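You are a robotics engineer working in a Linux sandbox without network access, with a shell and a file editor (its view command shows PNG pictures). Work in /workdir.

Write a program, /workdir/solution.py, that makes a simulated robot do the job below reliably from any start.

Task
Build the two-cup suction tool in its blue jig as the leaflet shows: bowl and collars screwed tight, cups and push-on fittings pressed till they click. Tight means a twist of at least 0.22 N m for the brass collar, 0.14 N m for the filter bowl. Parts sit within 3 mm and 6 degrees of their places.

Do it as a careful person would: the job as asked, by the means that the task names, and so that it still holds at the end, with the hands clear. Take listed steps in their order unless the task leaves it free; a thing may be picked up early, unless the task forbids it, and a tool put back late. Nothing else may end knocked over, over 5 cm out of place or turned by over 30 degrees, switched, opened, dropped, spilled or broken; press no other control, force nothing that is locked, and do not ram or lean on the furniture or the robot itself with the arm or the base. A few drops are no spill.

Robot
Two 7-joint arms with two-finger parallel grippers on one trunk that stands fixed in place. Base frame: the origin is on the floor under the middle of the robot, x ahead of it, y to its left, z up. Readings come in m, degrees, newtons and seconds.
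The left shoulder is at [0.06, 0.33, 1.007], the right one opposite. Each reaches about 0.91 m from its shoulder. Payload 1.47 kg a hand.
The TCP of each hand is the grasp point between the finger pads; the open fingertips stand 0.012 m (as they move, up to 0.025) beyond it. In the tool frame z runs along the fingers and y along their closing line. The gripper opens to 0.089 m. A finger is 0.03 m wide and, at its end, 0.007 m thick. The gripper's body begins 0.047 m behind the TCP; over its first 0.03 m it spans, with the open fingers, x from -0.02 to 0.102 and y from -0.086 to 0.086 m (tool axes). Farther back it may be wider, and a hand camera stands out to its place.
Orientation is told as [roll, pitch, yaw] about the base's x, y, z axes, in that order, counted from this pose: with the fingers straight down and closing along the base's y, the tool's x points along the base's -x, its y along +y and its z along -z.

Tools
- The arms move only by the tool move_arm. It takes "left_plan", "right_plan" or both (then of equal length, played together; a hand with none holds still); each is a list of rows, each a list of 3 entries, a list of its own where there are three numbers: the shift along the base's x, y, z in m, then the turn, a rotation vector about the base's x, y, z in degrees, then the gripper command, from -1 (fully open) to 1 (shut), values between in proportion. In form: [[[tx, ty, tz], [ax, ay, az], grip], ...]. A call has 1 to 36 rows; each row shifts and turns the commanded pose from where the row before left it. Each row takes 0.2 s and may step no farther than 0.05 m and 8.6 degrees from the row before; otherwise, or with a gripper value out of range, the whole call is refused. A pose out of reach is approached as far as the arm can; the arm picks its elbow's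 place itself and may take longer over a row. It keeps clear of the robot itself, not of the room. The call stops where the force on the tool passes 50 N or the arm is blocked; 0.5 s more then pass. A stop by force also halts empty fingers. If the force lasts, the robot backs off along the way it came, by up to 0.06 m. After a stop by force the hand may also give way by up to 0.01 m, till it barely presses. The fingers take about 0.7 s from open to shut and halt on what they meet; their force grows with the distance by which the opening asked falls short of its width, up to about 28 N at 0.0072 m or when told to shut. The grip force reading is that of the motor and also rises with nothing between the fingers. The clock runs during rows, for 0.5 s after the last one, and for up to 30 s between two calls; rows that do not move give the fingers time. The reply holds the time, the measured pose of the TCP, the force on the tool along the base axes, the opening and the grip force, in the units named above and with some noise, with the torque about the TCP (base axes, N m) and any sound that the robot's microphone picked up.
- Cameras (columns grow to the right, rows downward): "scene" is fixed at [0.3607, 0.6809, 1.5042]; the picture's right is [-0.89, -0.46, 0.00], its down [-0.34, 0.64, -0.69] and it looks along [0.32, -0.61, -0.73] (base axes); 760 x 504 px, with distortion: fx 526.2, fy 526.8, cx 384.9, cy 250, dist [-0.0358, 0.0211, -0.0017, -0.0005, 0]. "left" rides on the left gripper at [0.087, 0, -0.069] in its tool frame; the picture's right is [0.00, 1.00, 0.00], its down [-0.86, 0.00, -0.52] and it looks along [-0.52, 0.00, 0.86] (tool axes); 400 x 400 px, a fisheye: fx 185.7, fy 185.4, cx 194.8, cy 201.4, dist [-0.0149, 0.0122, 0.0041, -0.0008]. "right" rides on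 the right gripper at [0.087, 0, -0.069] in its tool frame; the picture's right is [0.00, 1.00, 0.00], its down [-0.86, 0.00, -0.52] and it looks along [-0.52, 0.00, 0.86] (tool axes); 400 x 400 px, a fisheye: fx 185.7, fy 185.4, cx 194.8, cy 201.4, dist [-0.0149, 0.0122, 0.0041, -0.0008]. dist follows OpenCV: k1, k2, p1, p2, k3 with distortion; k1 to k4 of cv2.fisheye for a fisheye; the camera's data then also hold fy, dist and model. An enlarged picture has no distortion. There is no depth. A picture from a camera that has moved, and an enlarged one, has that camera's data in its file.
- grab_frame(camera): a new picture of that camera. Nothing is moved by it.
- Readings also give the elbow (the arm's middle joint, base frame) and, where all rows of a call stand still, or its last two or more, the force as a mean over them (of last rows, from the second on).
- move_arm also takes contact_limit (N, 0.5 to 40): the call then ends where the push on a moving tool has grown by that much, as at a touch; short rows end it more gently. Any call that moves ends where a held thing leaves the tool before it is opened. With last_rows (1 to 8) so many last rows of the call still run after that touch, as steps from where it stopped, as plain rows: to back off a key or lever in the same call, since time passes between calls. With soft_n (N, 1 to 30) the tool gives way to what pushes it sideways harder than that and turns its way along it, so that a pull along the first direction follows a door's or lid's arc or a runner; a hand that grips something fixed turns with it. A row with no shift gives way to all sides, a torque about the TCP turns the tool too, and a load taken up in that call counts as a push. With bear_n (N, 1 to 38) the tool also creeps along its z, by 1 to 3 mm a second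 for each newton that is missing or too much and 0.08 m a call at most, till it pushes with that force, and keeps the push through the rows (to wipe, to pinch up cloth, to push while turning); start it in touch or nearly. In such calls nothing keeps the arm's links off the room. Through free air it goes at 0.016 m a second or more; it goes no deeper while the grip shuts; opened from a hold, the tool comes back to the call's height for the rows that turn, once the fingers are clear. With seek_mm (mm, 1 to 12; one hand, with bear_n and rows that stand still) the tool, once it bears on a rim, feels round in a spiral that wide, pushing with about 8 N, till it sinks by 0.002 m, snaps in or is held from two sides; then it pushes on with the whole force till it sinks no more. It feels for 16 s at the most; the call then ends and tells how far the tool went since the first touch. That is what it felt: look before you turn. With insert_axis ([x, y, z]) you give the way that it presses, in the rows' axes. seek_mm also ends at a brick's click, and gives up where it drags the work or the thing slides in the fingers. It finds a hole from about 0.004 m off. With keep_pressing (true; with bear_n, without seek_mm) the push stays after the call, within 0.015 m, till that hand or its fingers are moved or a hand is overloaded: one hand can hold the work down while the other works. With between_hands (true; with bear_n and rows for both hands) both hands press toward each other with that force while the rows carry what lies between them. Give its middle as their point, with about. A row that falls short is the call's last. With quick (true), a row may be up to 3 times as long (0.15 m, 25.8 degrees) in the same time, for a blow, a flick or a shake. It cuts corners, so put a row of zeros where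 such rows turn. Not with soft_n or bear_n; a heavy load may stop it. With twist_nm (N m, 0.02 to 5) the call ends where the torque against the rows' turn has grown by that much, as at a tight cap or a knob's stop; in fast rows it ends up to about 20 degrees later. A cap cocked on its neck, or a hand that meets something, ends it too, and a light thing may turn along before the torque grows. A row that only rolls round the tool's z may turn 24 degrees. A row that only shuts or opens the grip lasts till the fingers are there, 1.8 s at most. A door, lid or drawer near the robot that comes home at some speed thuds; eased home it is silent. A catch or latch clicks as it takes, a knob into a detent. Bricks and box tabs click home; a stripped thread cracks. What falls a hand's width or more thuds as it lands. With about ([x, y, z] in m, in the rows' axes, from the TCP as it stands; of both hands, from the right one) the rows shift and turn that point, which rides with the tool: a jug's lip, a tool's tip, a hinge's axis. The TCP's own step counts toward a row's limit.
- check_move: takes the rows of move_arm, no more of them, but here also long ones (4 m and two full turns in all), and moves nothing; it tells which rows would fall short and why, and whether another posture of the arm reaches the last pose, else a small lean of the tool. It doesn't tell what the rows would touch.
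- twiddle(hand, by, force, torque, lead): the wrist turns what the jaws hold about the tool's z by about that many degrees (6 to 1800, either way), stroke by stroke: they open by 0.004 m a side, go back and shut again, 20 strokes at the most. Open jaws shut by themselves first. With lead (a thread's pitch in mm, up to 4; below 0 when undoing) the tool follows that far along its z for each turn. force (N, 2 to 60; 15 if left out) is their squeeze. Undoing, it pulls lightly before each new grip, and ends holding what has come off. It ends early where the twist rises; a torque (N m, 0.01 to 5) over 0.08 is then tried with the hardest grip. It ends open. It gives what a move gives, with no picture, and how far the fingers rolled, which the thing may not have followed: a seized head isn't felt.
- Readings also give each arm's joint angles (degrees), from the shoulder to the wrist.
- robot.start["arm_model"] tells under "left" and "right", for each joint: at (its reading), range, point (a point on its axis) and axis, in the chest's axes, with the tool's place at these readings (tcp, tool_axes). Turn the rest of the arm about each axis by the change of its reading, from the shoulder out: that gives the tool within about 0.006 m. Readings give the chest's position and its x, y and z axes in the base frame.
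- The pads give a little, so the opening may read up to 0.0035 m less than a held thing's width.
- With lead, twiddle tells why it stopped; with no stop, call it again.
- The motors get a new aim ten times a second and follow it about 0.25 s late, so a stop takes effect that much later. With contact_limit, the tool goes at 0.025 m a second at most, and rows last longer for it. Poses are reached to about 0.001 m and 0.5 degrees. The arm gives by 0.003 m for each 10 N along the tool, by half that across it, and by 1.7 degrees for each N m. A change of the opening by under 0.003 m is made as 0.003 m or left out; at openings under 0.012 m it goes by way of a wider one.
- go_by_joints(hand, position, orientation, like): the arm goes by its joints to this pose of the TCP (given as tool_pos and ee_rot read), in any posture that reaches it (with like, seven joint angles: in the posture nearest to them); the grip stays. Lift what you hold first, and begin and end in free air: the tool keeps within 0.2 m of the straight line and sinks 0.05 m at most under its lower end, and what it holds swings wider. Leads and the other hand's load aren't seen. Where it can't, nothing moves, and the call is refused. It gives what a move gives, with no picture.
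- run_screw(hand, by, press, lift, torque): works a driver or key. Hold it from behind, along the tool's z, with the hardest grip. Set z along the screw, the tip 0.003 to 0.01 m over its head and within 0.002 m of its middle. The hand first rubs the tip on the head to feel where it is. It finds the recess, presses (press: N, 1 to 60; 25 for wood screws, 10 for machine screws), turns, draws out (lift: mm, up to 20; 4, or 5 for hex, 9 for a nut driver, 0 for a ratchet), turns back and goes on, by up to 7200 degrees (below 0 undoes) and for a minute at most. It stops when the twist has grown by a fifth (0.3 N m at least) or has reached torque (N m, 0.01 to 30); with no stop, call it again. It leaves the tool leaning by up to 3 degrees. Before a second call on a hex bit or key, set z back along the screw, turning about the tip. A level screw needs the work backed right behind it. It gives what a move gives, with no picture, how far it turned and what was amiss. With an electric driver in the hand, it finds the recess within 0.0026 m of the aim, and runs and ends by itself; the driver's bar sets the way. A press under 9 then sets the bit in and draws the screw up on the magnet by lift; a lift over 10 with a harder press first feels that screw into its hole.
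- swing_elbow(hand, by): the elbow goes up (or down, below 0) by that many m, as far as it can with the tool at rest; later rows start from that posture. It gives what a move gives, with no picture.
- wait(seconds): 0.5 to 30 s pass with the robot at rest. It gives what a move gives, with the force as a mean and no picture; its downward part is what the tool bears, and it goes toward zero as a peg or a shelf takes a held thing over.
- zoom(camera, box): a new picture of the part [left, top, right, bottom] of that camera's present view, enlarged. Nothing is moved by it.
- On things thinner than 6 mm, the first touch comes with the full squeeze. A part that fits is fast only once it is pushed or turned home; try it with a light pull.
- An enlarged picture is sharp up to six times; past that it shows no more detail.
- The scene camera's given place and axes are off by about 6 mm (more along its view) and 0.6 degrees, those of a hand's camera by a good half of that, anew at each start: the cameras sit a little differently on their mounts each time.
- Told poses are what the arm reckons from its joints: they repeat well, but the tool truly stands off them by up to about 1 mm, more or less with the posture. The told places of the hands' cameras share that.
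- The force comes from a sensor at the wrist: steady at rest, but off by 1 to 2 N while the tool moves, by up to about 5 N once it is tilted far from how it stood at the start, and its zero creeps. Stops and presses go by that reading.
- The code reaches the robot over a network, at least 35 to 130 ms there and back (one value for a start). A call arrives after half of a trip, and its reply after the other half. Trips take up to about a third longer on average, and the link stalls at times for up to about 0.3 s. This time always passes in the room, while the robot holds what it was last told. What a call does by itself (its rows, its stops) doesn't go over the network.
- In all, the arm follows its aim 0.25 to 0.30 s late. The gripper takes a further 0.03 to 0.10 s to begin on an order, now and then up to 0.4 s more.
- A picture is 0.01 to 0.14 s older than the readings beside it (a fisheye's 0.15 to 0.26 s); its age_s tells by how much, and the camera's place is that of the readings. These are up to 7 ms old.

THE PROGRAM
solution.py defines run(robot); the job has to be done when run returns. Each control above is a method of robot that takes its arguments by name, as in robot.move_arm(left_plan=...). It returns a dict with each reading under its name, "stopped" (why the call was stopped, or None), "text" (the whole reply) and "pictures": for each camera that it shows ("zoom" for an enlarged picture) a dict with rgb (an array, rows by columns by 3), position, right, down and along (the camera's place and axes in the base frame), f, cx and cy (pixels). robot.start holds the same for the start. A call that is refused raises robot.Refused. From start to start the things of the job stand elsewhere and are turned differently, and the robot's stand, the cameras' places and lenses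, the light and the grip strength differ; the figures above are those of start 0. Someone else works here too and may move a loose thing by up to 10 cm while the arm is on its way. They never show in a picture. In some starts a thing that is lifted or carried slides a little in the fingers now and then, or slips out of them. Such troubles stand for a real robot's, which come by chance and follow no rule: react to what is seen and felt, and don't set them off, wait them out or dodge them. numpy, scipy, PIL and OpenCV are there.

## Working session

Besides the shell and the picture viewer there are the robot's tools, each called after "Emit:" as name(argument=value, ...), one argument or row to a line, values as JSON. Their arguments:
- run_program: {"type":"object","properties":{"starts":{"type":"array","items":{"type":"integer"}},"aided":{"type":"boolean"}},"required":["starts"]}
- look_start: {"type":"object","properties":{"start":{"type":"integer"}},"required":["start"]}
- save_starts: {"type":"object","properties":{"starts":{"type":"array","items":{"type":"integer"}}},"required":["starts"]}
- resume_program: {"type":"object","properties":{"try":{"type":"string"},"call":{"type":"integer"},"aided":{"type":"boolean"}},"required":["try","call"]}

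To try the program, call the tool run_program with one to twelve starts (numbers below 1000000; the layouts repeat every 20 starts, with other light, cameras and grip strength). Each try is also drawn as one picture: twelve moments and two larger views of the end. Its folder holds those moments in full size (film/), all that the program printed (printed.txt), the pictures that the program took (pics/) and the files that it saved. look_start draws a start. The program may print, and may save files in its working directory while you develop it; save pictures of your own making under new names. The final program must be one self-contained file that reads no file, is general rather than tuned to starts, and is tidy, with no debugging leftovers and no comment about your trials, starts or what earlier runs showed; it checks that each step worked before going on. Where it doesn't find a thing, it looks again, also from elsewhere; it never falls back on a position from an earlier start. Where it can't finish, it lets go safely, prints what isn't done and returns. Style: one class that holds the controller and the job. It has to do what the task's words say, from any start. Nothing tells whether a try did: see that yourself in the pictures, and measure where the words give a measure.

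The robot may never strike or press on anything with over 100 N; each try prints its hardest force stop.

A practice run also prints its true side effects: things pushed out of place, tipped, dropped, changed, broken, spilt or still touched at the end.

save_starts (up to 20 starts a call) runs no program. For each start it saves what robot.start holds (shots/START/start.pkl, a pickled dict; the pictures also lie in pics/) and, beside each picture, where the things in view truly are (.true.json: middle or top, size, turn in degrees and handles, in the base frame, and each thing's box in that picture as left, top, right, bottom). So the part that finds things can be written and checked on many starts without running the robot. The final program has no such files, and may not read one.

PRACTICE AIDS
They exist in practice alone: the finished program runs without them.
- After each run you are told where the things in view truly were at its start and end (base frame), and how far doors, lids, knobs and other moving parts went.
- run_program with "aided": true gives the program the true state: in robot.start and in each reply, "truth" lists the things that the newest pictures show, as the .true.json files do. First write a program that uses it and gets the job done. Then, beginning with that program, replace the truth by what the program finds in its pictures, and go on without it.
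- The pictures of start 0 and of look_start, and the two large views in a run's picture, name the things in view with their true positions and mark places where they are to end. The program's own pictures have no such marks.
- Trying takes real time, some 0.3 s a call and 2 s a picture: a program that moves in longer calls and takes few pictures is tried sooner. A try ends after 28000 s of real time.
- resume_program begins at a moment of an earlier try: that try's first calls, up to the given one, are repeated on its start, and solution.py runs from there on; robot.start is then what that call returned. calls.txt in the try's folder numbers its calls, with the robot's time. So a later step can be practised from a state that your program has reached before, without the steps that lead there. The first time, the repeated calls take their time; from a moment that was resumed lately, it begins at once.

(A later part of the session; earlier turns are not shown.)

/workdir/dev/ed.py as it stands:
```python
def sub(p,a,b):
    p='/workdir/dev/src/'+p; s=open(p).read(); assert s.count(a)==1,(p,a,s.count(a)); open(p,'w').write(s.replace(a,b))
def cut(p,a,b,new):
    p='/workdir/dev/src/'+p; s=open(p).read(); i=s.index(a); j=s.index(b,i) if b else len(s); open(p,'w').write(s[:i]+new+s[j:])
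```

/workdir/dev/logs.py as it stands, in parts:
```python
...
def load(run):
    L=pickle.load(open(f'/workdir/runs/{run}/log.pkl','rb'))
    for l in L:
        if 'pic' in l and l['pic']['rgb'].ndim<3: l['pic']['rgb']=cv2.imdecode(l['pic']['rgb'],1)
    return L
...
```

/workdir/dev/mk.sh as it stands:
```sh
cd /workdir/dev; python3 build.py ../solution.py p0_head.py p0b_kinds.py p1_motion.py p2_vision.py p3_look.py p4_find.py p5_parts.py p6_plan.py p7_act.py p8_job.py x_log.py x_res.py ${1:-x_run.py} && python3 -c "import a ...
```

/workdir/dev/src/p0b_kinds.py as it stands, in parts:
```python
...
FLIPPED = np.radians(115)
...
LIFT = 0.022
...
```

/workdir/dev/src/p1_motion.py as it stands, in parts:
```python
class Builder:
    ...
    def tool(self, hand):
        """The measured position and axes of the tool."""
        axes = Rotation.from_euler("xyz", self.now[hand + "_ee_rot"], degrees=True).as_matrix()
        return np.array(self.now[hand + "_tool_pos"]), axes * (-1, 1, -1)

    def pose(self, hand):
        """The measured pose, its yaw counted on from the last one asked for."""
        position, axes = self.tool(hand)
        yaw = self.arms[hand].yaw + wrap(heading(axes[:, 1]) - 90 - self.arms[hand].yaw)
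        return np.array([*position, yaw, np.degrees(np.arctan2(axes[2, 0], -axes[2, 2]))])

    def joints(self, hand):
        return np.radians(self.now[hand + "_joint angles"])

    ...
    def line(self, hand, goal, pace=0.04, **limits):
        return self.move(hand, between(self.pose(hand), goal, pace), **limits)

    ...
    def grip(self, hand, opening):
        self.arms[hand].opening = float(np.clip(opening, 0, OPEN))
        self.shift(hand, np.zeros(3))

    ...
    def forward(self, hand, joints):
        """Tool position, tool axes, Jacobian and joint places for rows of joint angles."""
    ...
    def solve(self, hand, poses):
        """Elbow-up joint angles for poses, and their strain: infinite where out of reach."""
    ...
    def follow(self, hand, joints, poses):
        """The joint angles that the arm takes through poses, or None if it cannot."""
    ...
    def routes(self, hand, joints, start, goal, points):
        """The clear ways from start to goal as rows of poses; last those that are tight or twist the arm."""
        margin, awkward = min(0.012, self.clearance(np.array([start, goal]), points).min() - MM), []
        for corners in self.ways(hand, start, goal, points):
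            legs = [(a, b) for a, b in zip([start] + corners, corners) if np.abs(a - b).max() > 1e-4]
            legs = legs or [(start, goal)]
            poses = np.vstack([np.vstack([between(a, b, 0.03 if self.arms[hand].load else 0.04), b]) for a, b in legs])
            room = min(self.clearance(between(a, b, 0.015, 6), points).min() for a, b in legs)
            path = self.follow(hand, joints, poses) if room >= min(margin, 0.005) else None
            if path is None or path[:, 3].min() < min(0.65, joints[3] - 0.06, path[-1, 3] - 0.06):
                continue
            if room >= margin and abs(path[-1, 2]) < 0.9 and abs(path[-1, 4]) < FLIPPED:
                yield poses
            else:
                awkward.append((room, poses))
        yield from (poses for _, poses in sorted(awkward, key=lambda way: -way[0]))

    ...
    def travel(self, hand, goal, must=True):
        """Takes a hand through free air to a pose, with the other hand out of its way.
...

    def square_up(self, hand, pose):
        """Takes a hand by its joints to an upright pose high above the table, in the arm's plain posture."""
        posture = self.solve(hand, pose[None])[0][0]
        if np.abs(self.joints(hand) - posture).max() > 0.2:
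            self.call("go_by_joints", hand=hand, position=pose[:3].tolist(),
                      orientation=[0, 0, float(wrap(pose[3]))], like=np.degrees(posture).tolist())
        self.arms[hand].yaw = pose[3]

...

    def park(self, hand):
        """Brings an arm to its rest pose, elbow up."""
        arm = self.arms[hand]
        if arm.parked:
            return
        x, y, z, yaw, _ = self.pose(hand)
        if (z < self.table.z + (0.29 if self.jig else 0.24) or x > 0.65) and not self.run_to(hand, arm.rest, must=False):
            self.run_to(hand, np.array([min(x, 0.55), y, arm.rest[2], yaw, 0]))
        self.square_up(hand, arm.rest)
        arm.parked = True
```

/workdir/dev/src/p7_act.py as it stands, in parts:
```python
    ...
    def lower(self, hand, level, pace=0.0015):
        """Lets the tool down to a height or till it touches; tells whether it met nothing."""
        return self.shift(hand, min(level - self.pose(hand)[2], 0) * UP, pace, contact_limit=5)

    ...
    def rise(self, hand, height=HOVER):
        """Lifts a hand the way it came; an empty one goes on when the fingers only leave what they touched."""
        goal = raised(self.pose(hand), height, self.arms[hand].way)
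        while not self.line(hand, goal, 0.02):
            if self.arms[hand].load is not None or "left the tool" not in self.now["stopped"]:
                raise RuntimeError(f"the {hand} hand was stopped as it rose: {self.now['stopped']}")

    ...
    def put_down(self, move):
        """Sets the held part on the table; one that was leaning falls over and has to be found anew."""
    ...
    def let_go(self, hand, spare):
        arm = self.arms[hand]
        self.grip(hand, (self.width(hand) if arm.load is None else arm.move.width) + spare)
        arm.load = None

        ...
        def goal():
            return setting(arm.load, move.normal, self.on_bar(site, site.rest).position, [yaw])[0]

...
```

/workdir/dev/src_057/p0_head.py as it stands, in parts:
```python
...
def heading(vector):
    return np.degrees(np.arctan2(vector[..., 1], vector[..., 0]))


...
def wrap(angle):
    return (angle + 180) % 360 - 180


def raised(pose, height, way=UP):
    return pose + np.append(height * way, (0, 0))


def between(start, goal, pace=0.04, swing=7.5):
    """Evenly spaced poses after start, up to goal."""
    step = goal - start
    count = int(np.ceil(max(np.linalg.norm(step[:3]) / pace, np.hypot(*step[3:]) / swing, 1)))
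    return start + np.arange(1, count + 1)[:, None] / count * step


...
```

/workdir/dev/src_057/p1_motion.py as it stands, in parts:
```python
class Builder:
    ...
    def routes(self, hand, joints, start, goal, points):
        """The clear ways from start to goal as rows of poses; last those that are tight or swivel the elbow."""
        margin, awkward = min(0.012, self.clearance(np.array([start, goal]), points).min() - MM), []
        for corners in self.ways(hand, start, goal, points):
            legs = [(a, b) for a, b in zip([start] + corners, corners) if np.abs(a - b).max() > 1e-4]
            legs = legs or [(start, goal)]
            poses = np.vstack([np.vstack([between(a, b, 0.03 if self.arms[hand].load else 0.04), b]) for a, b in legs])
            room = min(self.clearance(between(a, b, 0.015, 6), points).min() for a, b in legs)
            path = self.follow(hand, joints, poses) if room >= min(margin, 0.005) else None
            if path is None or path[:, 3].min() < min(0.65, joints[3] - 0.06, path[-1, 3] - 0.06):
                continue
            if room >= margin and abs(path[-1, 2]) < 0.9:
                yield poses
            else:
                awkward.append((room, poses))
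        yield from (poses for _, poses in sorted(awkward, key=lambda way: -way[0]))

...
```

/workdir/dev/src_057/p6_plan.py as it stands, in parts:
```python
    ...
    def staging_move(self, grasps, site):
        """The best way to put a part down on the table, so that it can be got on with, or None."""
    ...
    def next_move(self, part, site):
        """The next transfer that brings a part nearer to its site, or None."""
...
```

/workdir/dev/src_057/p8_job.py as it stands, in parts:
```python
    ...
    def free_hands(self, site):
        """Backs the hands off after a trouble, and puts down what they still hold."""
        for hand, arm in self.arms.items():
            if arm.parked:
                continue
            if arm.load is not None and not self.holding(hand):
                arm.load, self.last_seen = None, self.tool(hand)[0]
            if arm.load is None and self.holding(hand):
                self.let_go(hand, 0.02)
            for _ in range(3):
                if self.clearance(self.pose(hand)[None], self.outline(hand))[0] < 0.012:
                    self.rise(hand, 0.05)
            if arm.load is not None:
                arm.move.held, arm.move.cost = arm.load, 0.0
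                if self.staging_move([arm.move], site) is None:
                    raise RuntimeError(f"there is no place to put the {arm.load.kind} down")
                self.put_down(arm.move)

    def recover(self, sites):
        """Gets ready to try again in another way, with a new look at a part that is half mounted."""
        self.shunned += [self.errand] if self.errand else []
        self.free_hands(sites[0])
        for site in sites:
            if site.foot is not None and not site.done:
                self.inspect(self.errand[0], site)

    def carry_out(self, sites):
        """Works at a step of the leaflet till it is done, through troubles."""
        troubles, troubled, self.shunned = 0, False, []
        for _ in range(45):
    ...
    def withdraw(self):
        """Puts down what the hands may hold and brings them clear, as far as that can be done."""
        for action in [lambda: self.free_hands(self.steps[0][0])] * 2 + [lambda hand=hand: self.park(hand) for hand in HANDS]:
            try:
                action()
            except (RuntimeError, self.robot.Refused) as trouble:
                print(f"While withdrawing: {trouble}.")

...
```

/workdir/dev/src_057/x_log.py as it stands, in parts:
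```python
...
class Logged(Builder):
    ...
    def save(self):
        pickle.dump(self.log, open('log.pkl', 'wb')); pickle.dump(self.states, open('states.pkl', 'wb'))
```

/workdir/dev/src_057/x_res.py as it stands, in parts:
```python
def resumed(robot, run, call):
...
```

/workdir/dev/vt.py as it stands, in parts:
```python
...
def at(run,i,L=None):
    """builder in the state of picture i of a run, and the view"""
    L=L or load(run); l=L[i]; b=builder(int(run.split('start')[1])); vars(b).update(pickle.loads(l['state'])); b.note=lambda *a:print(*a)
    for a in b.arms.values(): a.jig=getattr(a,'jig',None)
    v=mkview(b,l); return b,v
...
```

```bash
cd /workdir/dev; cat > src/x_e1.py <<'E'

def run(robot):
    b = resumed(robot, '057_start108', 150); h = 'right'; arm = b.arms[h]
    part = [p for p in b.loose if p.kind == 'bowl'][0]; site = b.steps[1][0]
    arm.yaw = 210; arm.parked = False
    move = b.next_move(part, site)
    b.loose = [p for p in b.loose if p is not part]
    arm.opening = 0.025; arm.load, arm.move = move.held, move
    b.put_down(move); print(b.now['right_joint angles'], b.pose(h))
    b.carry_out(b.steps[1]); b.withdraw(); b.save()
E
sh mk.sh x_e1.py
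```

```text
2289 ../solution.py
```

Emit:
resume_program(
  try="runs/057_start108",
  call=150,
  aided=true,
)

```text
start 108: the program crashed; ended at 237 s after 2 calls; force stops 0; side effects: suction bowl is still touched; picture: runs/059_start108/film.png
truly, at the start (base frame, m): guide bush middle [0.505, 0.391, 0.748], turned 67.0 degrees; stem spring middle [0.548, -0.001, 0.752], turned -72.0 degrees; stem sleeve middle [0.469, 0.019, 0.753], turned -13.0 degrees; guide bush middle [0.586, -0.312, 0.748], turned 91.0 degrees; stem spring middle [0.547, -0.118, 0.752], turned -146.0 degrees; stem sleeve middle [0.511, -0.163, 0.753], turned 62.0 degrees; filter element middle [0.827, 0.262, 0.755], turned 152.0 degrees; brass collar middle [0.575, 0.416, 0.746], turned -75.0 degrees; bellows cup middle [0.525, 0.193, 0.752], turned 150.0 degrees; brass collar middle [0.771, -0.28, 0.746], turned 103.0 degrees; bellows cup middle [0.725, -0.38, 0.752], turned 135.0 degrees; filter bowl middle [0.774, -0.017, 0.757], turned -40.0 degrees; vacuum sensor middle [0.588, -0.183, 0.752], turned -115.0 degrees; vacuum ejector middle [0.523, -0.299, 0.753], turned 172.0 degrees; bronze silencer middle [0.591, -0.239, 0.749], turned 79.0 degrees; tool bar middle [0.68, -0.01, 0.825], turned -90.0 degrees
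truly, at the end (base frame, m): guide bush middle [0.505, 0.391, 0.748], turned 67.0 degrees; stem spring middle [0.548, -0.001, 0.752], turned -72.0 degrees; stem sleeve middle [0.469, 0.019, 0.753], turned -13.0 degrees; guide bush middle [0.586, -0.312, 0.748], turned 91.0 degrees; stem spring middle [0.547, -0.118, 0.752], turned -146.0 degrees; stem sleeve middle [0.511, -0.163, 0.753], turned 62.0 degrees; filter element middle [0.68, 0.05, 0.83], turned 167.0 degrees; brass collar middle [0.575, 0.416, 0.746], turned -75.0 degrees; bellows cup middle [0.525, 0.193, 0.752], turned 150.0 degrees; brass collar middle [0.771, -0.28, 0.746], turned 103.0 degrees; bellows cup middle [0.725, -0.38, 0.752], turned 135.0 degrees; filter bowl middle [0.575, -0.053, 1.027], turned 122.0 degrees; vacuum sensor middle [0.588, -0.183, 0.752], turned -115.0 degrees; vacuum ejector middle [0.523, -0.299, 0.753], turned 172.0 degrees; bronze silencer middle [0.591, -0.239, 0.749], turned 79.0 degrees; tool bar middle [0.68, -0.01, 0.825], turned -90.0 degrees
Traceback (most recent call last):
  File "solution.py", line 2288, in run
    b.put_down(move); print(b.now['right_joint angles'], b.pose(h))
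    ~~~~~~~~~~^^^^^^
  File "solution.py", line 1720, in put_down
    self.travel(hand, raised(setting(arm.load, normal, point, [yaw])[0], LIFT))
    ~~~~~~~~~~~^^^^^^^^^^^^^^^^^^^^^^^^^^^^^^^^^^^^^^^^^^^^^^^^^^^^^^^^^^^^^^^^
  File "solution.py", line 793, in travel
    return self.run_to(hand, goal, must)
           ~~~~~~~~~~~^^^^^^^^^^^^^^^^^^
  File "solution.py", line 805, in run_to
    if self.unwind(hand):
       ~~~~~~~~~~~^^^^^^
  File "solution.py", line 825, in unwind
    self.square_up(hand, np.array([self.table.front + 0.1, *rest[1:]]))
    ~~~~~~~~~~~~~~^^^^^^^^^^^^^^^^^^^^^^^^^^^^^^^^^^^^^^^^^^^^^^^^^^^^^
  File "solution.py", line 815, in square_up
    self.call("go_by_joints", hand=hand, position=pose[:3].tolist(),
    ~~~~~~~~~^^^^^^^^^^^^^^^^^^^^^^^^^^^^^^^^^^^^^^^^^^^^^^^^^^^^^^^
  File "solution.py", line 511, in call
    reply = getattr(self.robot, control)(**arguments)
  File "solution.py", line 2206, in f
    r = getattr(robot, name)(**k)
Refused: it found no way there; nothing moved
```

```bash
cd /workdir/dev; cat > t73.py <<'E'
from vt import *
np.set_printoptions(precision=0)
def pose_of(l):
    p,a=l['tool']; return np.array([*p,heading(a[:,1])-90,np.degrees(np.arctan2(a[2,0],-a[2,2]))])
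for run,call in (('057_start108',145),('057_start107',135),('048_start89',228),('048_start95',330)):
    L=load(run); i=[k for k,l in enumerate(L) if l['call']==call][0]
    b,v=at(run,i,L); l=L[i]; h=l['hand']
    hov=pose_of(l); hov[3]=b.errand[1][3]; q0=np.radians(l['q'])
    for dz in (0,-0.048):
        start=raised(hov,dz); p=b.follow(h,q0,between(hov,start)); 
        if p is None: print('nofollow'); continue
        q=p[-1]; print(run,h,dz,np.degrees(q))
        for level in (0.13,0.2):
          out=[]
          for swing in (-135,-90,-45,0,45,90,135):
            via=np.array([*start[:2],max(start[2],0.74+level),start[3]+swing,0])
            r=b.follow(h,q,between(start,via)); out.append(None if r is None else np.degrees(r[-1,[2,4]]).round().tolist())
          print('  ',level,out)
E
OMP_NUM_THREADS=1 python3 t73.py 2>&1 | head -70
```

```text
057_start108 right 0 [   7.   23.   18.  115. -161.    2.  152.]
   0.13 [None, None, None, None, None, None, None]
   0.2 [None, None, None, None, None, None, None]
057_start108 right -0.048 [   5.   29.   20.  116. -164.    8.  153.]
   0.13 [[-12.0, 6.0], None, None, None, None, None, None]
   0.2 [[-17.0, 7.0], None, None, None, None, None, None]
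057_start107 right 0 [   6.   23.   25.  121. -164.   19.  157.]
   0.13 [[14.0, -8.0], [16.0, -9.0], [14.0, -8.0], None, None, None, None]
   0.2 [[12.0, -6.0], [14.0, -6.0], None, None, None, None, None]
057_start107 right -0.048 [   6.   30.   25.  122. -167.   25.  157.]
   0.13 [[19.0, -11.0], [20.0, -12.0], [17.0, -10.0], None, None, None, None]
   0.2 [[17.0, -8.0], [18.0, -8.0], [14.0, -6.0], None, None, None, None]
048_start89 left 0 [  19.   27.    8.  108. -147.   -0.  142.]
   0.13 [None, None, None, None, None, None, None]
   0.2 [None, None, None, None, None, None, None]
048_start89 left -0.048 [  14.   33.   14.  109. -153.    6.  145.]
   0.13 [None, None, None, None, None, [3.0, -2.0], [-9.0, 6.0]]
   0.2 [None, None, None, None, None, [-3.0, 2.0], [-13.0, 7.0]]
048_start95 right 0 [  35.   50.    7.   77. -126.    3.  122.]
   0.13 [None, None, None, None, None, None, None]
   0.2 [None, None, None, None, None, None, None]
048_start95 right -0.048 [  32.   56.   13.   75. -136.    8.  127.]
   0.13 [None, None, None, None, None, None, None]
   0.2 [None, None, None, None, None, None, None]
```

```bash
cd /workdir/dev; cat > src/x_e1.py <<'E'

def run(robot):
    b = resumed(robot, '057_start108', 150); h = 'right'; arm = b.arms[h]
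    arm.yaw = 210; arm.parked = False; arm.opening = 0.025
    b.line(h, raised(b.pose(h), 0.25)); print(b.now['right_joint angles'], b.pose(h))
    p = b.pose(h)
    def go(pose, like=True):
        q = b.solve(h, pose[None])[0][0]
        qs = b.joints(h) + np.linspace(0, 1, 20)[:, None] * (q - b.joints(h)); P = b.forward(h, qs)[0]
        print('try', pose, np.degrees(q), 'lowest', P[:, 2].min(), 'far', np.linalg.norm(P - p[:3], axis=1).max())
        try:
            b.call('go_by_joints', hand=h, position=pose[:3].tolist(), orientation=[0, float(pose[4]), float(wrap(pose[3]))], **({'like': np.degrees(q).tolist()} if like else {}))
            print('went', b.now['right_joint angles'], b.pose(h), b.now['time'], b.now['text'][:300]); return True
        except robot.Refused as e: print('refused', e)
    go(np.array([.53, -.39, 1.08, 180, 0])) or go(arm.rest) or go(np.array([*p[:3], 180, 0])) or go(p)
    go(np.array([.53, -.39, 1.08, 180, 0]))
E
sh mk.sh x_e1.py
```

```text
2295 ../solution.py
```

Emit:
resume_program(
  try="runs/057_start108",
  call=150,
  aided=true,
)

```text
start 108: the program ran to its end; ended at 236 s after 6 calls; force stops 0; side effects: suction bowl is still touched; picture: runs/060_start108/film.png
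truly, at the start (base frame, m): guide bush middle [0.505, 0.391, 0.748], turned 67.0 degrees; stem spring middle [0.548, -0.001, 0.752], turned -72.0 degrees; stem sleeve middle [0.469, 0.019, 0.753], turned -13.0 degrees; guide bush middle [0.586, -0.312, 0.748], turned 91.0 degrees; stem spring middle [0.547, -0.118, 0.752], turned -146.0 degrees; stem sleeve middle [0.511, -0.163, 0.753], turned 62.0 degrees; filter element middle [0.827, 0.262, 0.755], turned 152.0 degrees; brass collar middle [0.575, 0.416, 0.746], turned -75.0 degrees; bellows cup middle [0.525, 0.193, 0.752], turned 150.0 degrees; brass collar middle [0.771, -0.28, 0.746], turned 103.0 degrees; bellows cup middle [0.725, -0.38, 0.752], turned 135.0 degrees; filter bowl middle [0.774, -0.017, 0.757], turned -40.0 degrees; vacuum sensor middle [0.588, -0.183, 0.752], turned -115.0 degrees; vacuum ejector middle [0.523, -0.299, 0.753], turned 172.0 degrees; bronze silencer middle [0.591, -0.239, 0.749], turned 79.0 degrees; tool bar middle [0.68, -0.01, 0.825], turned -90.0 degrees
truly, at the end (base frame, m): guide bush middle [0.505, 0.391, 0.748], turned 67.0 degrees; stem spring middle [0.548, -0.001, 0.752], turned -72.0 degrees; stem sleeve middle [0.469, 0.019, 0.753], turned -13.0 degrees; guide bush middle [0.586, -0.312, 0.748], turned 91.0 degrees; stem spring middle [0.547, -0.118, 0.752], turned -146.0 degrees; stem sleeve middle [0.511, -0.163, 0.753], turned 62.0 degrees; filter element middle [0.68, 0.05, 0.83], turned 167.0 degrees; brass collar middle [0.575, 0.416, 0.746], turned -75.0 degrees; bellows cup middle [0.525, 0.193, 0.752], turned 150.0 degrees; brass collar middle [0.771, -0.28, 0.746], turned 103.0 degrees; bellows cup middle [0.725, -0.38, 0.752], turned 135.0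 degrees; filter bowl middle [0.575, -0.053, 1.029], turned 122.0 degrees; vacuum sensor middle [0.588, -0.183, 0.752], turned -115.0 degrees; vacuum ejector middle [0.523, -0.299, 0.753], turned 172.0 degrees; bronze silencer middle [0.591, -0.239, 0.749], turned 79.0 degrees; tool bar middle [0.68, -0.01, 0.825], turned -90.0 degrees
[58.7, 11.1, -39.4, 97.5, -155.7, -30.9, 156.9] [  0.562  -0.06    1.042 209.812  44.9  ]
try [  0.53  -0.39   1.08 180.     0.  ] [-6.235 -0.994 -1.033 99.48  -0.019 81.518 -7.257] lowest 1.0419834426346826 far 0.39848173051593166
refused it found no way there; nothing moved
try [  0.36  -0.39   1.08 180.     0.  ] [ -7.475 -33.628  -2.744 128.664  -1.524  84.941  -9.619] lowest 1.0419834426346826 far 0.42081040947817966
refused it found no way there; nothing moved
try [  0.562  -0.06    1.042 180.      0.   ] [25.995 18.673  2.834 80.603 -0.92  80.75  28.836] lowest 1.0419834426346826 far 0.23390854299798702
refused it found no way there; nothing moved
try [  0.562  -0.06    1.042 209.812  44.9  ] [ 24.694  -6.292   4.013 132.526   7.159   8.924  -7.556] lowest 1.0419834426346826 far 0.13025990507669213
refused it found no way there; nothing moved
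try [  0.53  -0.39   1.08 180.     0.  ] [-6.235 -0.994 -1.033 99.48  -0.019 81.518 -7.257] lowest 1.0419834426346826 far 0.39848173051593166
refused it found no way there; nothing moved
```

```bash
cd /workdir/dev; python3 - <<'E'
s=open('src/x_e1.py').read()
s=s.replace("    b.line(h, raised(b.pose(h), 0.25))","    b.lower(h, b.pose(h)[2] - 0.03); b.grip(h, 0.05)\n    b.line(h, raised(b.pose(h), 0.27))")
open('src/x_e1.py','w').write(s)
E
sh mk.sh x_e1.py
```

```text
2296 ../solution.py
```

Emit:
resume_program(
  try="runs/057_start108",
  call=150,
  aided=true,
)

```text
start 108: the program ran to its end; ended at 246 s after 5 calls; force stops 0; side effects: none; picture: runs/061_start108/film.png
truly, at the start (base frame, m): guide bush middle [0.505, 0.391, 0.748], turned 67.0 degrees; stem spring middle [0.548, -0.001, 0.752], turned -72.0 degrees; stem sleeve middle [0.469, 0.019, 0.753], turned -13.0 degrees; guide bush middle [0.586, -0.312, 0.748], turned 91.0 degrees; stem spring middle [0.547, -0.118, 0.752], turned -146.0 degrees; stem sleeve middle [0.511, -0.163, 0.753], turned 62.0 degrees; filter element middle [0.827, 0.262, 0.755], turned 152.0 degrees; brass collar middle [0.575, 0.416, 0.746], turned -75.0 degrees; bellows cup middle [0.525, 0.193, 0.752], turned 150.0 degrees; brass collar middle [0.771, -0.28, 0.746], turned 103.0 degrees; bellows cup middle [0.725, -0.38, 0.752], turned 135.0 degrees; filter bowl middle [0.774, -0.017, 0.757], turned -40.0 degrees; vacuum sensor middle [0.588, -0.183, 0.752], turned -115.0 degrees; vacuum ejector middle [0.523, -0.299, 0.753], turned 172.0 degrees; bronze silencer middle [0.591, -0.239, 0.749], turned 79.0 degrees; tool bar middle [0.68, -0.01, 0.825], turned -90.0 degrees
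truly, at the end (base frame, m): guide bush middle [0.505, 0.391, 0.748], turned 67.0 degrees; stem spring middle [0.548, -0.001, 0.752], turned -72.0 degrees; stem sleeve middle [0.469, 0.019, 0.753], turned -13.0 degrees; guide bush middle [0.586, -0.312, 0.748], turned 91.0 degrees; stem spring middle [0.547, -0.118, 0.752], turned -146.0 degrees; stem sleeve middle [0.511, -0.163, 0.753], turned 62.0 degrees; filter element middle [0.68, 0.05, 0.83], turned 167.0 degrees; brass collar middle [0.575, 0.416, 0.746], turned -75.0 degrees; bellows cup middle [0.525, 0.193, 0.752], turned 150.0 degrees; brass collar middle [0.771, -0.28, 0.746], turned 103.0 degrees; bellows cup middle [0.725, -0.38, 0.752], turned 135.0 degrees; filter bowl middle [0.575, -0.05, 0.757], turned 122.0 degrees; vacuum sensor middle [0.588, -0.183, 0.752], turned -115.0 degrees; vacuum ejector middle [0.523, -0.299, 0.753], turned 172.0 degrees; bronze silencer middle [0.591, -0.239, 0.749], turned 79.0 degrees
[64.8, 12.1, -47.6, 98.7, -149.7, -31.0, 151.4] [  0.562  -0.06    1.04  209.983  45.101]
try [  0.53  -0.39   1.08 180.     0.  ] [-6.235 -0.994 -1.033 99.48  -0.019 81.518 -7.257] lowest 1.0391517152458842 far 0.3991478867163595
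went [26.5, -1.5, -33.2, 99.7, -1.0, 81.3, -6.6] [  0.529  -0.39    1.08  180.1     0.1  ] 244.7 time: 244.7
left_tool_pos: [0.3602, 0.39, 1.0804]
left_ee_rot: [0.0, 0.0, -180.0]
left_force: [0.7, -0.1, 0.3]
left_moment: [0.01, 0.1, 0.0]
left_width: 0.03
left_finger_force: 0.1
left_joint angles: [-7.3, -33.6, -2.9, 128.6, -1.6, 84.9, -9.5]
left_elbow: [-0.0579, 0.3181, 1.28]
right_tool_pos: [0.
try [  0.53  -0.39   1.08 180.     0.  ] [-6.235 -0.994 -1.033 99.48  -0.019 81.518 -7.257] lowest 1.0799999578659256 far 0.33459270893342824
went [26.5, -1.4, -33.2, 99.7, -1.0, 81.3, -6.6] [  0.53   -0.39    1.08  180.099   0.1  ] 246.1 time: 246.1
left_tool_pos: [0.3601, 0.39, 1.0805]
left_ee_rot: [0.0, 0.0, -180.0]
left_force: [0.7, 0.0, 0.2]
left_moment: [0.0, 0.1, 0.0]
left_width: 0.03
left_finger_force: 0.1
left_joint angles: [-7.3, -33.6, -2.9, 128.6, -1.6, 84.9, -9.5]
left_elbow: [-0.0579, 0.3181, 1.28]
right_tool_pos: [0.52
```

```bash
cd /workdir/dev; cat > /tmp/e.py <<'E'
from ed import *
f='p1_motion.py'
sub(f,'''last those that are tight or twist the arm."""''','''last those that are tight or swivel the elbow."""''')
sub(f,'''            if room >= margin and abs(path[-1, 2]) < 0.9 and abs(path[-1, 4]) < FLIPPED:''','''            if abs(joints[4]) < FLIPPED < abs(path[-1, 4]):
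                continue
            if room >= margin and abs(path[-1, 2]) < 0.9:''')
cut(f,'    def square_up(self','    def park(self','''    def square_up(self, hand):
        """Takes a hand that stands high above the table by its joints to its rest pose."""
        arm = self.arms[hand]
        posture = self.solve(hand, arm.rest[None])[0][0]
        if np.abs(self.joints(hand) - posture).max() > 0.2:
            self.call("go_by_joints", hand=hand, position=arm.rest[:3].tolist(),
                      orientation=[0, 0, 180], like=np.degrees(posture).tolist())
        arm.yaw = 180.0

    def unwind(self, hand):
        """Lifts an empty hand whose wrist has flipped over and turns that back; tells whether it did."""
        if abs(self.joints(hand)[4]) < FLIPPED or self.arms[hand].load is not None:
            return False
        self.line(hand, raised(self.pose(hand), max(self.table.z + 0.3 - self.pose(hand)[2], 0)))
        if self.pose(hand)[2] > self.table.z + 0.24:
            self.square_up(hand)
        return abs(self.joints(hand)[4]) < FLIPPED

''')
sub(f,"self.square_up(hand, arm.rest)","self.square_up(hand)")
f='p8_job.py'
cut(f,'''            if arm.load is not None:
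                arm.move.held, arm.move.cost''','    def recover(','''            if arm.load is not None:
                self.unload(hand, site)

    def unload(self, hand, site):
        """Puts a held part down on a good spot or, where the arm gets to none, right below the hand."""
        arm = self.arms[hand]
        for _ in range(3):
            arm.move.held, arm.move.cost = arm.load, 0.0
            if self.staging_move([arm.move], site) and self.travel(hand, raised(arm.move.goal.pose, LIFT), must=False):
                return self.put_down(arm.move)
            self.shunned.append(self.errand)
        self.last_seen = self.tool(hand)[0]
        self.lower(hand, self.table.z, 0.003)
        self.let_go(hand, 0.014)
        self.rise(hand)

''')
E
PYTHONPATH=. python3 /tmp/e.py; cat > src/x_e1.py <<'E'

def run(robot):
    b = resumed(robot, '057_start108', 150); h = 'right'; arm = b.arms[h]
    part = [p for p in b.loose if p.kind == 'bowl'][0]; site = b.steps[1][0]
    arm.yaw = 210; arm.parked = False
    move = b.next_move(part, site)
    b.loose = [p for p in b.loose if p is not part]
    arm.opening = 0.025; arm.load, arm.move = move.held, move; b.errand = (h, move.goal.pose)
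    b.recover(b.steps[1]); print(b.now['right_joint angles'], b.pose(h), b.calls)
    b.carry_out(b.steps[1]); b.withdraw(); b.save()
E
sh mk.sh x_e1.py
```

```text
2302 ../solution.py
```

Emit:
resume_program(
  try="runs/057_start108",
  call=150,
  aided=true,
)

```text
start 108: the program ran to its end; ended at 460 s after 118 calls; force stops 0; side effects: none; picture: runs/062_start108/film.png
truly, at the start (base frame, m): guide bush middle [0.505, 0.391, 0.748], turned 67.0 degrees; stem spring middle [0.548, -0.001, 0.752], turned -72.0 degrees; stem sleeve middle [0.469, 0.019, 0.753], turned -13.0 degrees; guide bush middle [0.586, -0.312, 0.748], turned 91.0 degrees; stem spring middle [0.547, -0.118, 0.752], turned -146.0 degrees; stem sleeve middle [0.511, -0.163, 0.753], turned 62.0 degrees; filter element middle [0.827, 0.262, 0.755], turned 152.0 degrees; brass collar middle [0.575, 0.416, 0.746], turned -75.0 degrees; bellows cup middle [0.525, 0.193, 0.752], turned 150.0 degrees; brass collar middle [0.771, -0.28, 0.746], turned 103.0 degrees; bellows cup middle [0.725, -0.38, 0.752], turned 135.0 degrees; filter bowl middle [0.774, -0.017, 0.757], turned -40.0 degrees; vacuum sensor middle [0.588, -0.183, 0.752], turned -115.0 degrees; vacuum ejector middle [0.523, -0.299, 0.753], turned 172.0 degrees; bronze silencer middle [0.591, -0.239, 0.749], turned 79.0 degrees; tool bar middle [0.68, -0.01, 0.825], turned -90.0 degrees
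truly, at the end (base frame, m): guide bush middle [0.505, 0.391, 0.748], turned 67.0 degrees; stem spring middle [0.548, -0.001, 0.752], turned -72.0 degrees; stem sleeve middle [0.469, 0.019, 0.753], turned -13.0 degrees; guide bush middle [0.586, -0.312, 0.748], turned 91.0 degrees; stem spring middle [0.547, -0.118, 0.752], turned -146.0 degrees; stem sleeve middle [0.511, -0.163, 0.753], turned 62.0 degrees; filter element middle [0.68, 0.05, 0.83], turned 166.0 degrees; brass collar middle [0.575, 0.416, 0.746], turned -75.0 degrees; bellows cup middle [0.525, 0.193, 0.752], turned 150.0 degrees; brass collar middle [0.771, -0.28, 0.746], turned 103.0 degrees; bellows cup middle [0.725, -0.38, 0.752], turned 135.0 degrees; filter bowl middle [0.68, 0.05, 0.83], turned -175.0 degrees; vacuum sensor middle [0.588, -0.183, 0.752], turned -115.0 degrees; vacuum ejector middle [0.523, -0.299, 0.753], turned 172.0 degrees; bronze silencer middle [0.591, -0.239, 0.749], turned 79.0 degrees
[-4.3, 24.1, 28.3, 117.5, -149.0, 4.1, 135.6] [  0.562  -0.06    0.84  209.942  45.1  ] 153
```

```bash
cd /workdir; grep -v " turn " runs/062_start108/notes.txt | cut -c1-200 | head -30; cd dev; sh mk.sh; cat src/p2_vision.py src/p3_look.py src/p4_find.py
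```

```text
153 243 advance bowl 13
153 243 HUNT bowl [ 0.563 -0.059  0.791]
157 247 HUNTED True [([0.574, -0.05, 0.757], 91)]
157 247 advance bowl 14
157 247 move right bowl [  0.561  -0.057   0.77  210.089  45.   ] [  0.574  -0.043   0.776 280.    -45.   ] 2.486
167 264 TROUBLE the right arm has no clear way
170 274 advance bowl 13
170 274 HUNT bowl [ 0.561 -0.058  0.791]
174 279 HUNTED True [([0.585, -0.068, 0.757], 91)]
174 279 advance bowl 14
174 279 move left bowl [  0.572  -0.075   0.77  209.41   45.   ] [  0.574   0.053   0.776  80.    -45.   ] 2.97
192 315 slide [0 0 0 0 0 0] 1.0
192 315 load bowl [-0.465 -0.576 -0.033  0.    -0.351  0.   ] 0.87
192 315 inhand 4 [-0.1 -0.4  0. ] 1
196 321 advance bowl 14
196 321 move left bowl [  0.575   0.065   0.791 155.056  10.   ] [  0.68    0.051   0.864 120.     10.   ] 0.19
208 339 sight [-0.075  0.     0.   ]
209 339 slide [0 0 0 0 0 0] 1.0
209 339 load bowl [-0.315  0.193  0.095  0.    -0.09   0.   ] 0.903
209 339 inhand 6 [-1.2  0.4  0.4] 0
210 339 bar 957 [-0.165 -0.208 -0.534  0.     0.     0.   ] 0.778
210 339 barerr [ 0.3 -0.2]
220 352 sink True -0.355 [-2.1    0.601  2.798]
223 355 inspect bowl 0.831 -0.023
223 355 advance bowl 13
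227 359 bar 772 [ 0.177  0.264 -0.033  0.     0.     0.   ] 0.848
227 359 barerr [0.4 0.1]
266 454 screwed bowl [([0.68, 0.05, 0.835], 0)]
2295 ../solution.py

    # ---- cameras: pictures and the fitting of edges

    def view(self, hand, picture):
        """A picture with its camera's corrected place, ready for measuring."""
        image = cv2.GaussianBlur(picture["rgb"].astype(np.float32), (0, 0), 0.7)
        told = np.array([picture["right"], picture["down"], picture["along"]]).T
        view = Record(hand=hand, image=image / np.median(image), f=picture["f"], told=(picture["position"], told),
                      middle=np.array([picture["cx"], picture["cy"]]), tool=self.tool(hand),
                      fingers=placed(hand_solids(self.width(hand))[5:] + hand_solids(0)[:1], *self.tool(hand), 1.5 * MM))
        return self.corrected(view, self.arms[hand].eye)

    @staticmethod
    def corrected(view, eye):
        position, axes = view.told
        view.position, view.axes = position + axes @ eye[:3] * MM, axes @ turn(eye[3:])
        return view

    def zoom(self, hand, points):
        """An enlarged picture that holds the given points."""
        arm = self.arms[hand]
        arm.lens = arm.lens or self.robot.grab_frame(camera=hand)["pictures"][hand]
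        position, axes = self.tool(hand)
        local = (points - position - axes @ CAMERA_AT) @ axes @ CAMERA_AXES
        flat = np.clip(local[:, :2] / np.maximum(local[:, 2:], 0.02), -1.4, 1.4)
        middle, half = (flat.max(0) + flat.min(0)) / 2, max(np.ptp(flat, axis=0).max() / 2, 0.17)
        corners = middle + half * np.array([[[-1, -1], [-1, 1]], [[1, -1], [1, 1]]])
        radius = np.linalg.norm(corners, axis=2, keepdims=True) + 1e-9
        bent = corners / radius * np.arctan(radius) * arm.lens["f"] + (arm.lens["cx"], arm.lens["cy"])
        edges = bent[0, :, 0].max(), bent[:, 0, 1].max(), bent[1, :, 0].min(), bent[:, 1, 1].min()
        reply = self.robot.zoom(camera=hand, box=[int(round(v)) for v in np.clip(edges, 0, 400)])
        return self.view(hand, reply["pictures"]["zoom"])

    @staticmethod
    def edges(view, solids, others=()):
        """The points of the solids' edges that a view should show, with their normals in it."""
        scale = np.linalg.norm(solids[0].centre - view.position) / view.f
        spacing = max(4 * scale, 0.8 * MM)
        found = [contours(solid, view.position, spacing) for solid in solids]
        points, ways = np.vstack([f[0] for f in found]), np.vstack([f[1] for f in found])
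        open_to_view = np.repeat([s.paint == "inner" and unit(view.position - s.centre) @ s.axes[:, 2] > 0.65
                                  for s in solids], [len(f[0]) for f in found])
        places = pixels(view, points)
        along = pixels(view, points + 0.1 * MM * ways) - places
        keep = ((places > 6) & (places < np.array(view.image.shape[1::-1]) - 6)).all(1)
        keep &= open_to_view | ~hidden(points, view.position, solids)
        keep &= ~hidden(points, view.position, [*others, *view.fingers])
        return Record(view=view, points=points[keep], normals=unit(along[keep][:, ::-1] * (1, -1)),
                      length=keep.sum() * spacing / MM)

    @staticmethod
    def contrast(edge, places):
        """From 0 to 1: how clearly the picture changes across the edges, put at these places."""
        image, normals = edge.view.image, 1.5 * edge.normals
        across = np.linalg.norm(sample(image, places + normals) - sample(image, places - normals), axis=-1)
        normals = normals[:, ::-1] * (1, -1)
        along = np.linalg.norm(sample(image, places + normals) - sample(image, places - normals), axis=-1)
        excess = np.maximum(across - along, 0)
        return excess / (excess + 0.2)

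    @staticmethod
    def seek(edge, places, reach):
        """The offsets in pixels from places to the likeliest edges across them, and their weights."""
        steps = np.arange(-np.ceil(2 * reach + 2), np.ceil(2 * reach + 2) + 0.1, 0.5)
        lines = places[:, None] + steps[:, None] * edge.normals[:, None]
        aside = (edge.normals[:, ::-1] * (1, -1))[:, None]
        profile = sum(sample(edge.view.image, lines + side * aside) for side in (-1.5, 0, 1.5)) / 3
        slope = np.linalg.norm(profile[:, 4:] - profile[:, :-4], axis=2)
        left, mid, right = slope[:, :-2], slope[:, 1:-1], slope[:, 2:]
        merit = mid / (mid + 0.15) * ((mid >= left) & (mid > right)) * np.exp(-0.5 * (steps[3:-3] / reach) ** 2)
        index = np.arange(len(places)), merit.argmax(1)
        left, mid, right = left[index], mid[index], right[index]
        offsets = steps[3:-3][index[1]] + 0.25 * np.clip((right - left) / (2 * mid - left - right + 1e-9), -1, 1)
        return offsets, (mid / (mid + 0.15)) ** 2 * (merit[index] > 0.02)

    def fit(self, edges, where, spread, start=None, reaches=(4, 3, 2, 1.5, 1.5)):
        """The change that lays edges best onto their pictures, and the share that then lies on one.

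        where(edge, change) gives an edge's pixels; spread tells how far each unknown may well be off.
        """
        spread = np.array(spread, float)
        change = np.zeros(len(spread)) if start is None else np.array(start, float)
        free = np.flatnonzero(spread)
        for reach in reaches:
            places = [where(edge, change) for edge in edges]
            offsets, weights = map(np.concatenate, zip(*(self.seek(e, p, reach) for e, p in zip(edges, places))))
            slopes = np.array([np.concatenate([((where(e, change + nudge) - p) * e.normals).sum(1) / 0.01
                                               for e, p in zip(edges, places)])
                               for nudge in 0.01 * np.eye(len(spread))[free]]).T
            step = np.zeros(len(free))
            for _ in range(4):
                trust = weights / (1 + ((offsets - slopes @ step) / (0.5 * reach)) ** 2) ** 2
                normal = slopes.T @ (slopes * trust[:, None]) + np.diag(spread[free] ** -2)
                step = np.linalg.solve(normal, slopes.T @ (trust * offsets) - change[free] / spread[free] ** 2)
            change[free] += step
        share = np.mean((np.abs(offsets - slopes @ step) < 1.5) & (weights > 0.12)) if len(offsets) else 0.0
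        return change, share

    def search(self, edge, where, changes):
        """The one of many changes that brings edges onto the most contrast."""
        places = np.array([where(edge, change) for change in changes])
        return changes[self.contrast(edge, places).mean(1).argmax()]

    # ---- cameras: where to look from

    def viewpoints(self, hand, point, bearings, tilts, ranges, slants):
        """Poses from which a hand's camera looks at a point, each with its strain and line of sight.

        A bearing is a yaw counted from the arm's direction; a slant lies between fingers and sight.
        """
        bearing, tilt, far, slant = (a.ravel() for a in np.meshgrid(bearings, tilts, ranges, np.radians(slants)))
        poses = np.zeros((len(far), 5))
        poses[:, 3], poses[:, 4] = heading(point - self.arms[hand].shoulder) + bearing, tilt
        axes = attitude(poses)
        sight = np.cos(slant)[:, None] * axes[..., 2] - np.sin(slant)[:, None] * axes[..., 0]
        poses[:, :3] = point - far[:, None] * sight - axes @ CAMERA_AT
        return poses, self.solve(hand, poses)[1], sight

    def go_to_best(self, hand, poses, costs):
        """Travels to the cheapest pose that is clear and can be got to."""
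        tried = 0
        for index in np.argsort(costs)[:min(np.isfinite(costs).sum(), 60)]:
            if self.clearance(poses[index][None], self.outline(hand), far=0.03)[0] > 0.025:
                if self.travel(hand, poses[index], must=False):
                    return True
                tried += 1
                if tried == 4:
                    break
        return False

    def look_down(self, hand, point, height, bearings=(150, 180, 210)):
        """Brings a hand's camera as nearly above a point as it will go."""
        poses, strain, sight = self.viewpoints(hand, point, bearings, (10, 20, 30, 40), height, (10, 20))
        turning = np.abs(poses[:, 3] - self.pose(hand)[3]) / 400
        return self.go_to_best(hand, poses, strain + 6 * np.hypot(*sight[:, :2].T) ** 2 + turning)

    def look_aslant(self, hand, point, bearings):
        """Brings a hand's camera near a point, to look at it from halfway between above and beside."""
        poses, strain, sight = self.viewpoints(hand, point, bearings, (-20, -10, 0, 10), (0.2, 0.24), (10, 20))
        return self.go_to_best(hand, poses, strain + 10 * np.abs(sight[:, 2] + 0.8))

    @staticmethod
    def square(point, half):
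        return point + half * np.array([[1, 1, 0], [1, -1, 0], [-1, 1, 0], [-1, -1, 0]])

    def bar_views(self, hand):
        """Pictures of both halves of the bar from four sides."""
        views, jig = [], self.jig
        for bearings, lean in (((20, 35, 50), -20), ((100, 120, 140), 10), ((170, 190, 210), 35), ((310, 325, 340), -20)):
            poses, strain, _ = self.viewpoints(hand, jig.position, bearings, lean + np.arange(-15, 16, 5),
                                               (0.26, 0.29, 0.33), (5, 15, 25))
            far = np.linalg.norm(poses[:, :3] - jig.position, axis=1)
            if self.go_to_best(hand, poses, strain + np.abs(poses[:, 4] - lean) / 20 + 10 * far):
                for side in (-1, 1):
                    ends = np.array([[x, y * side, z] for x, y, z in ((-30, 0, 0), (30, 0, 0), (-30, 158, 0), (30, 158, 0), (0, 135, 100))])
                    views.append(self.zoom(hand, jig.position + ends * MM @ jig.axes.T))
        return views

    # ---- finding the jig, the leaflet and the table's edge

    @staticmethod
    def plain_tints(view):
        """Brightness and two hues of each pixel against the picture's usual colour."""
        return (np.log((view.image / np.median(view.image, (0, 1)) + 0.1) / 1.1) @ HUES).astype(np.float32)

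    def find_jig(self, view):
        """The jig, from the two blue blocks at the ends of its bar, or None."""
        tints, top = self.plain_tints(view), self.table.z + BAR_TOP
        blue = cv2.dilate((tints[..., 1] < -0.25).astype(np.uint8), np.ones((5, 5)))
        spots = on_level(view, cv2.connectedComponentsWithStats(blue)[3][1:], top)
        best, found = 0.45, None
        for a, b in combinations(spots, 2):
            if not 0.24 < np.linalg.norm(a - b) < 0.33:
                continue
            jig = Record(kind="jig", position=(a + b) / 2, axes=turn([0, 0, heading(a - b) - 90]))
            edge = self.edges(view, placed(BAR[:1] + STAND, jig.position, jig.axes))

            def where(edge, change):
                return pixels(view, moved(edge.points, change, jig.position))

            changes = np.array([(x, y, 0, 0, 0, yaw) for x, y in grid(18, 3, 2) for yaw in range(-4, 5, 2)])
            change, share = self.fit([edge], where, [9, 9, 0, 0, 0, 3], self.search(edge, where, changes), (2, 1.5))
            if share > best:
                best, found = share, shifted(jig, change, jig.position)
        if found is not None:
            head = np.hstack([grid(0.008, 0.004, 2) + (0, 0.06), np.full((25, 1), 0.005)])
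            near, far = (sample(tints, pixels(view, found.position + side * head @ found.axes.T))[:, 0].mean()
                         for side in (np.array([1, 1, 1]), np.array([-1, -1, 1])))
            found.axes = found.axes @ turn([0, 0, 0 if near > far else 180])
        return found

    def find_leaflet(self, view):
        """The leaflet, from the outline of its bright front behind the jig, or None."""
        tints = cv2.GaussianBlur(self.plain_tints(view), (0, 0), 1)
        paper = tints[..., 0] + tints[..., 1]
        foot = [[(0, y, 6 * way) for y in range(-195, 200, 30)] for way in (1, -1)]
        sides = [[(0, side * (210 - 6 * way), z) for z in range(15, 200, 25) for side in (-1, 1)] for way in (1, -1)]
        rim = np.concatenate([foot, sides], 1) * MM @ SHEET[0].axes.T
        places = np.array(list(product(np.arange(0.05, 0.42, 0.007), np.arange(-0.35, 0.36, 0.009), [-BAR_TOP])))
        best, found = 0.06, None
        for yaw in range(-45, 46, 2):
            axes = turn([0, 0, yaw])
            values = sample(paper, pixels(view, (self.jig.position + places)[:, None, None] + rim @ axes.T))
            scores = np.clip(values[:, 0] - values[:, 1], -0.15, 0.15).mean(1)
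            if scores.max() > best:
                best, found = scores.max(), Record(kind="leaflet", position=self.jig.position + places[scores.argmax()], axes=axes)
        return found

    def find_front(self, view):
        """Where the table ends toward the robot."""
        xs = self.jig.position[0] - np.arange(0.06, 0.45, 0.003)
        ys = self.jig.position[1] + np.arange(-0.35, 0.35, 0.01)
        places = pixels(view, np.stack(np.broadcast_arrays(xs[:, None], ys, self.table.z), -1))
        seen = sample((~cover(view, view.fingers)).astype(np.float32), places) > 0.9
        seen &= ((places > 0) & (places < view.image.shape[1::-1])).all(2)
        grey = (np.abs(sample(self.plain_tints(view), places)) < (0.45, 0.12, 0.08)).all(2)
        ended = (grey & seen).sum(1) <= 0.4 * seen.sum(1)
        return xs[ended.argmax() if ended.any() else -1]

    def register(self, hand, views):
        """Lays the bar onto views of it by moving the jig and a hand's camera; tells the share that fits."""
        jig, arm = self.jig, self.arms[hand]
        bar, stand = (placed(solids, jig.position, jig.axes) for solids in (BAR, STAND))
        edges = [self.edges(self.corrected(view, arm.eye), bar, stand) for view in views]
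        for index, edge in enumerate(edges):
            places = pixels(edge.view, edge.points)
            shift = self.search(edge, lambda _, step: places + step, grid(36, 2, 2))
            edge.stance, edge.target = 12 + 3 * (index // 2), places + shift

        def where(edge, change):
            view = self.corrected(copy(edge.view), change[6:12])
            return pixels(view, moved(edge.points, change, jig.position) + change[edge.stance:][:3] * MM)

        def misses(change):
            return np.concatenate([(where(e, change) - e.target).mean(0) for e in edges] + [change / (spread + 1e-3)])

        spread = np.array([5, 5, 0, 0, 0, 1] + [3, 3, 3, 0.4, 0.4, 0.4] + [0.5] * (3 * len(views) // 2))
        start = least_squares(misses, np.zeros(len(spread)), loss="soft_l1").x
        change, share = self.fit(edges, where, spread, start, (4, 3, 2, 2, 1.5))
        arm.eye, self.jig = change[6:12], shifted(jig, change, jig.position)
        self.note("register", hand, share, change[:12], np.abs(change[12:]).max())
        return share

    def calibrate(self, hand):
        """Finds from views of the bar how a hand's camera sits and where the jig is for that arm."""
        tries = [(0.0, self.arms[hand].eye, self.jig)]
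        for _ in range(3):
            views = self.bar_views(hand)
            for _ in range(2 if len(views) > 4 else 0):
                tries.append((self.register(hand, views), self.arms[hand].eye, self.jig))
            share, self.arms[hand].eye, self.jig = max(tries, key=lambda attempt: attempt[0])
            self.arms[hand].jig, self.arms[hand].seat = self.jig, self.jig.position
            if share > 0.68:
                return
        if share < 0.5:
            raise RuntimeError(f"the {hand} camera does not show the bar well enough")
```

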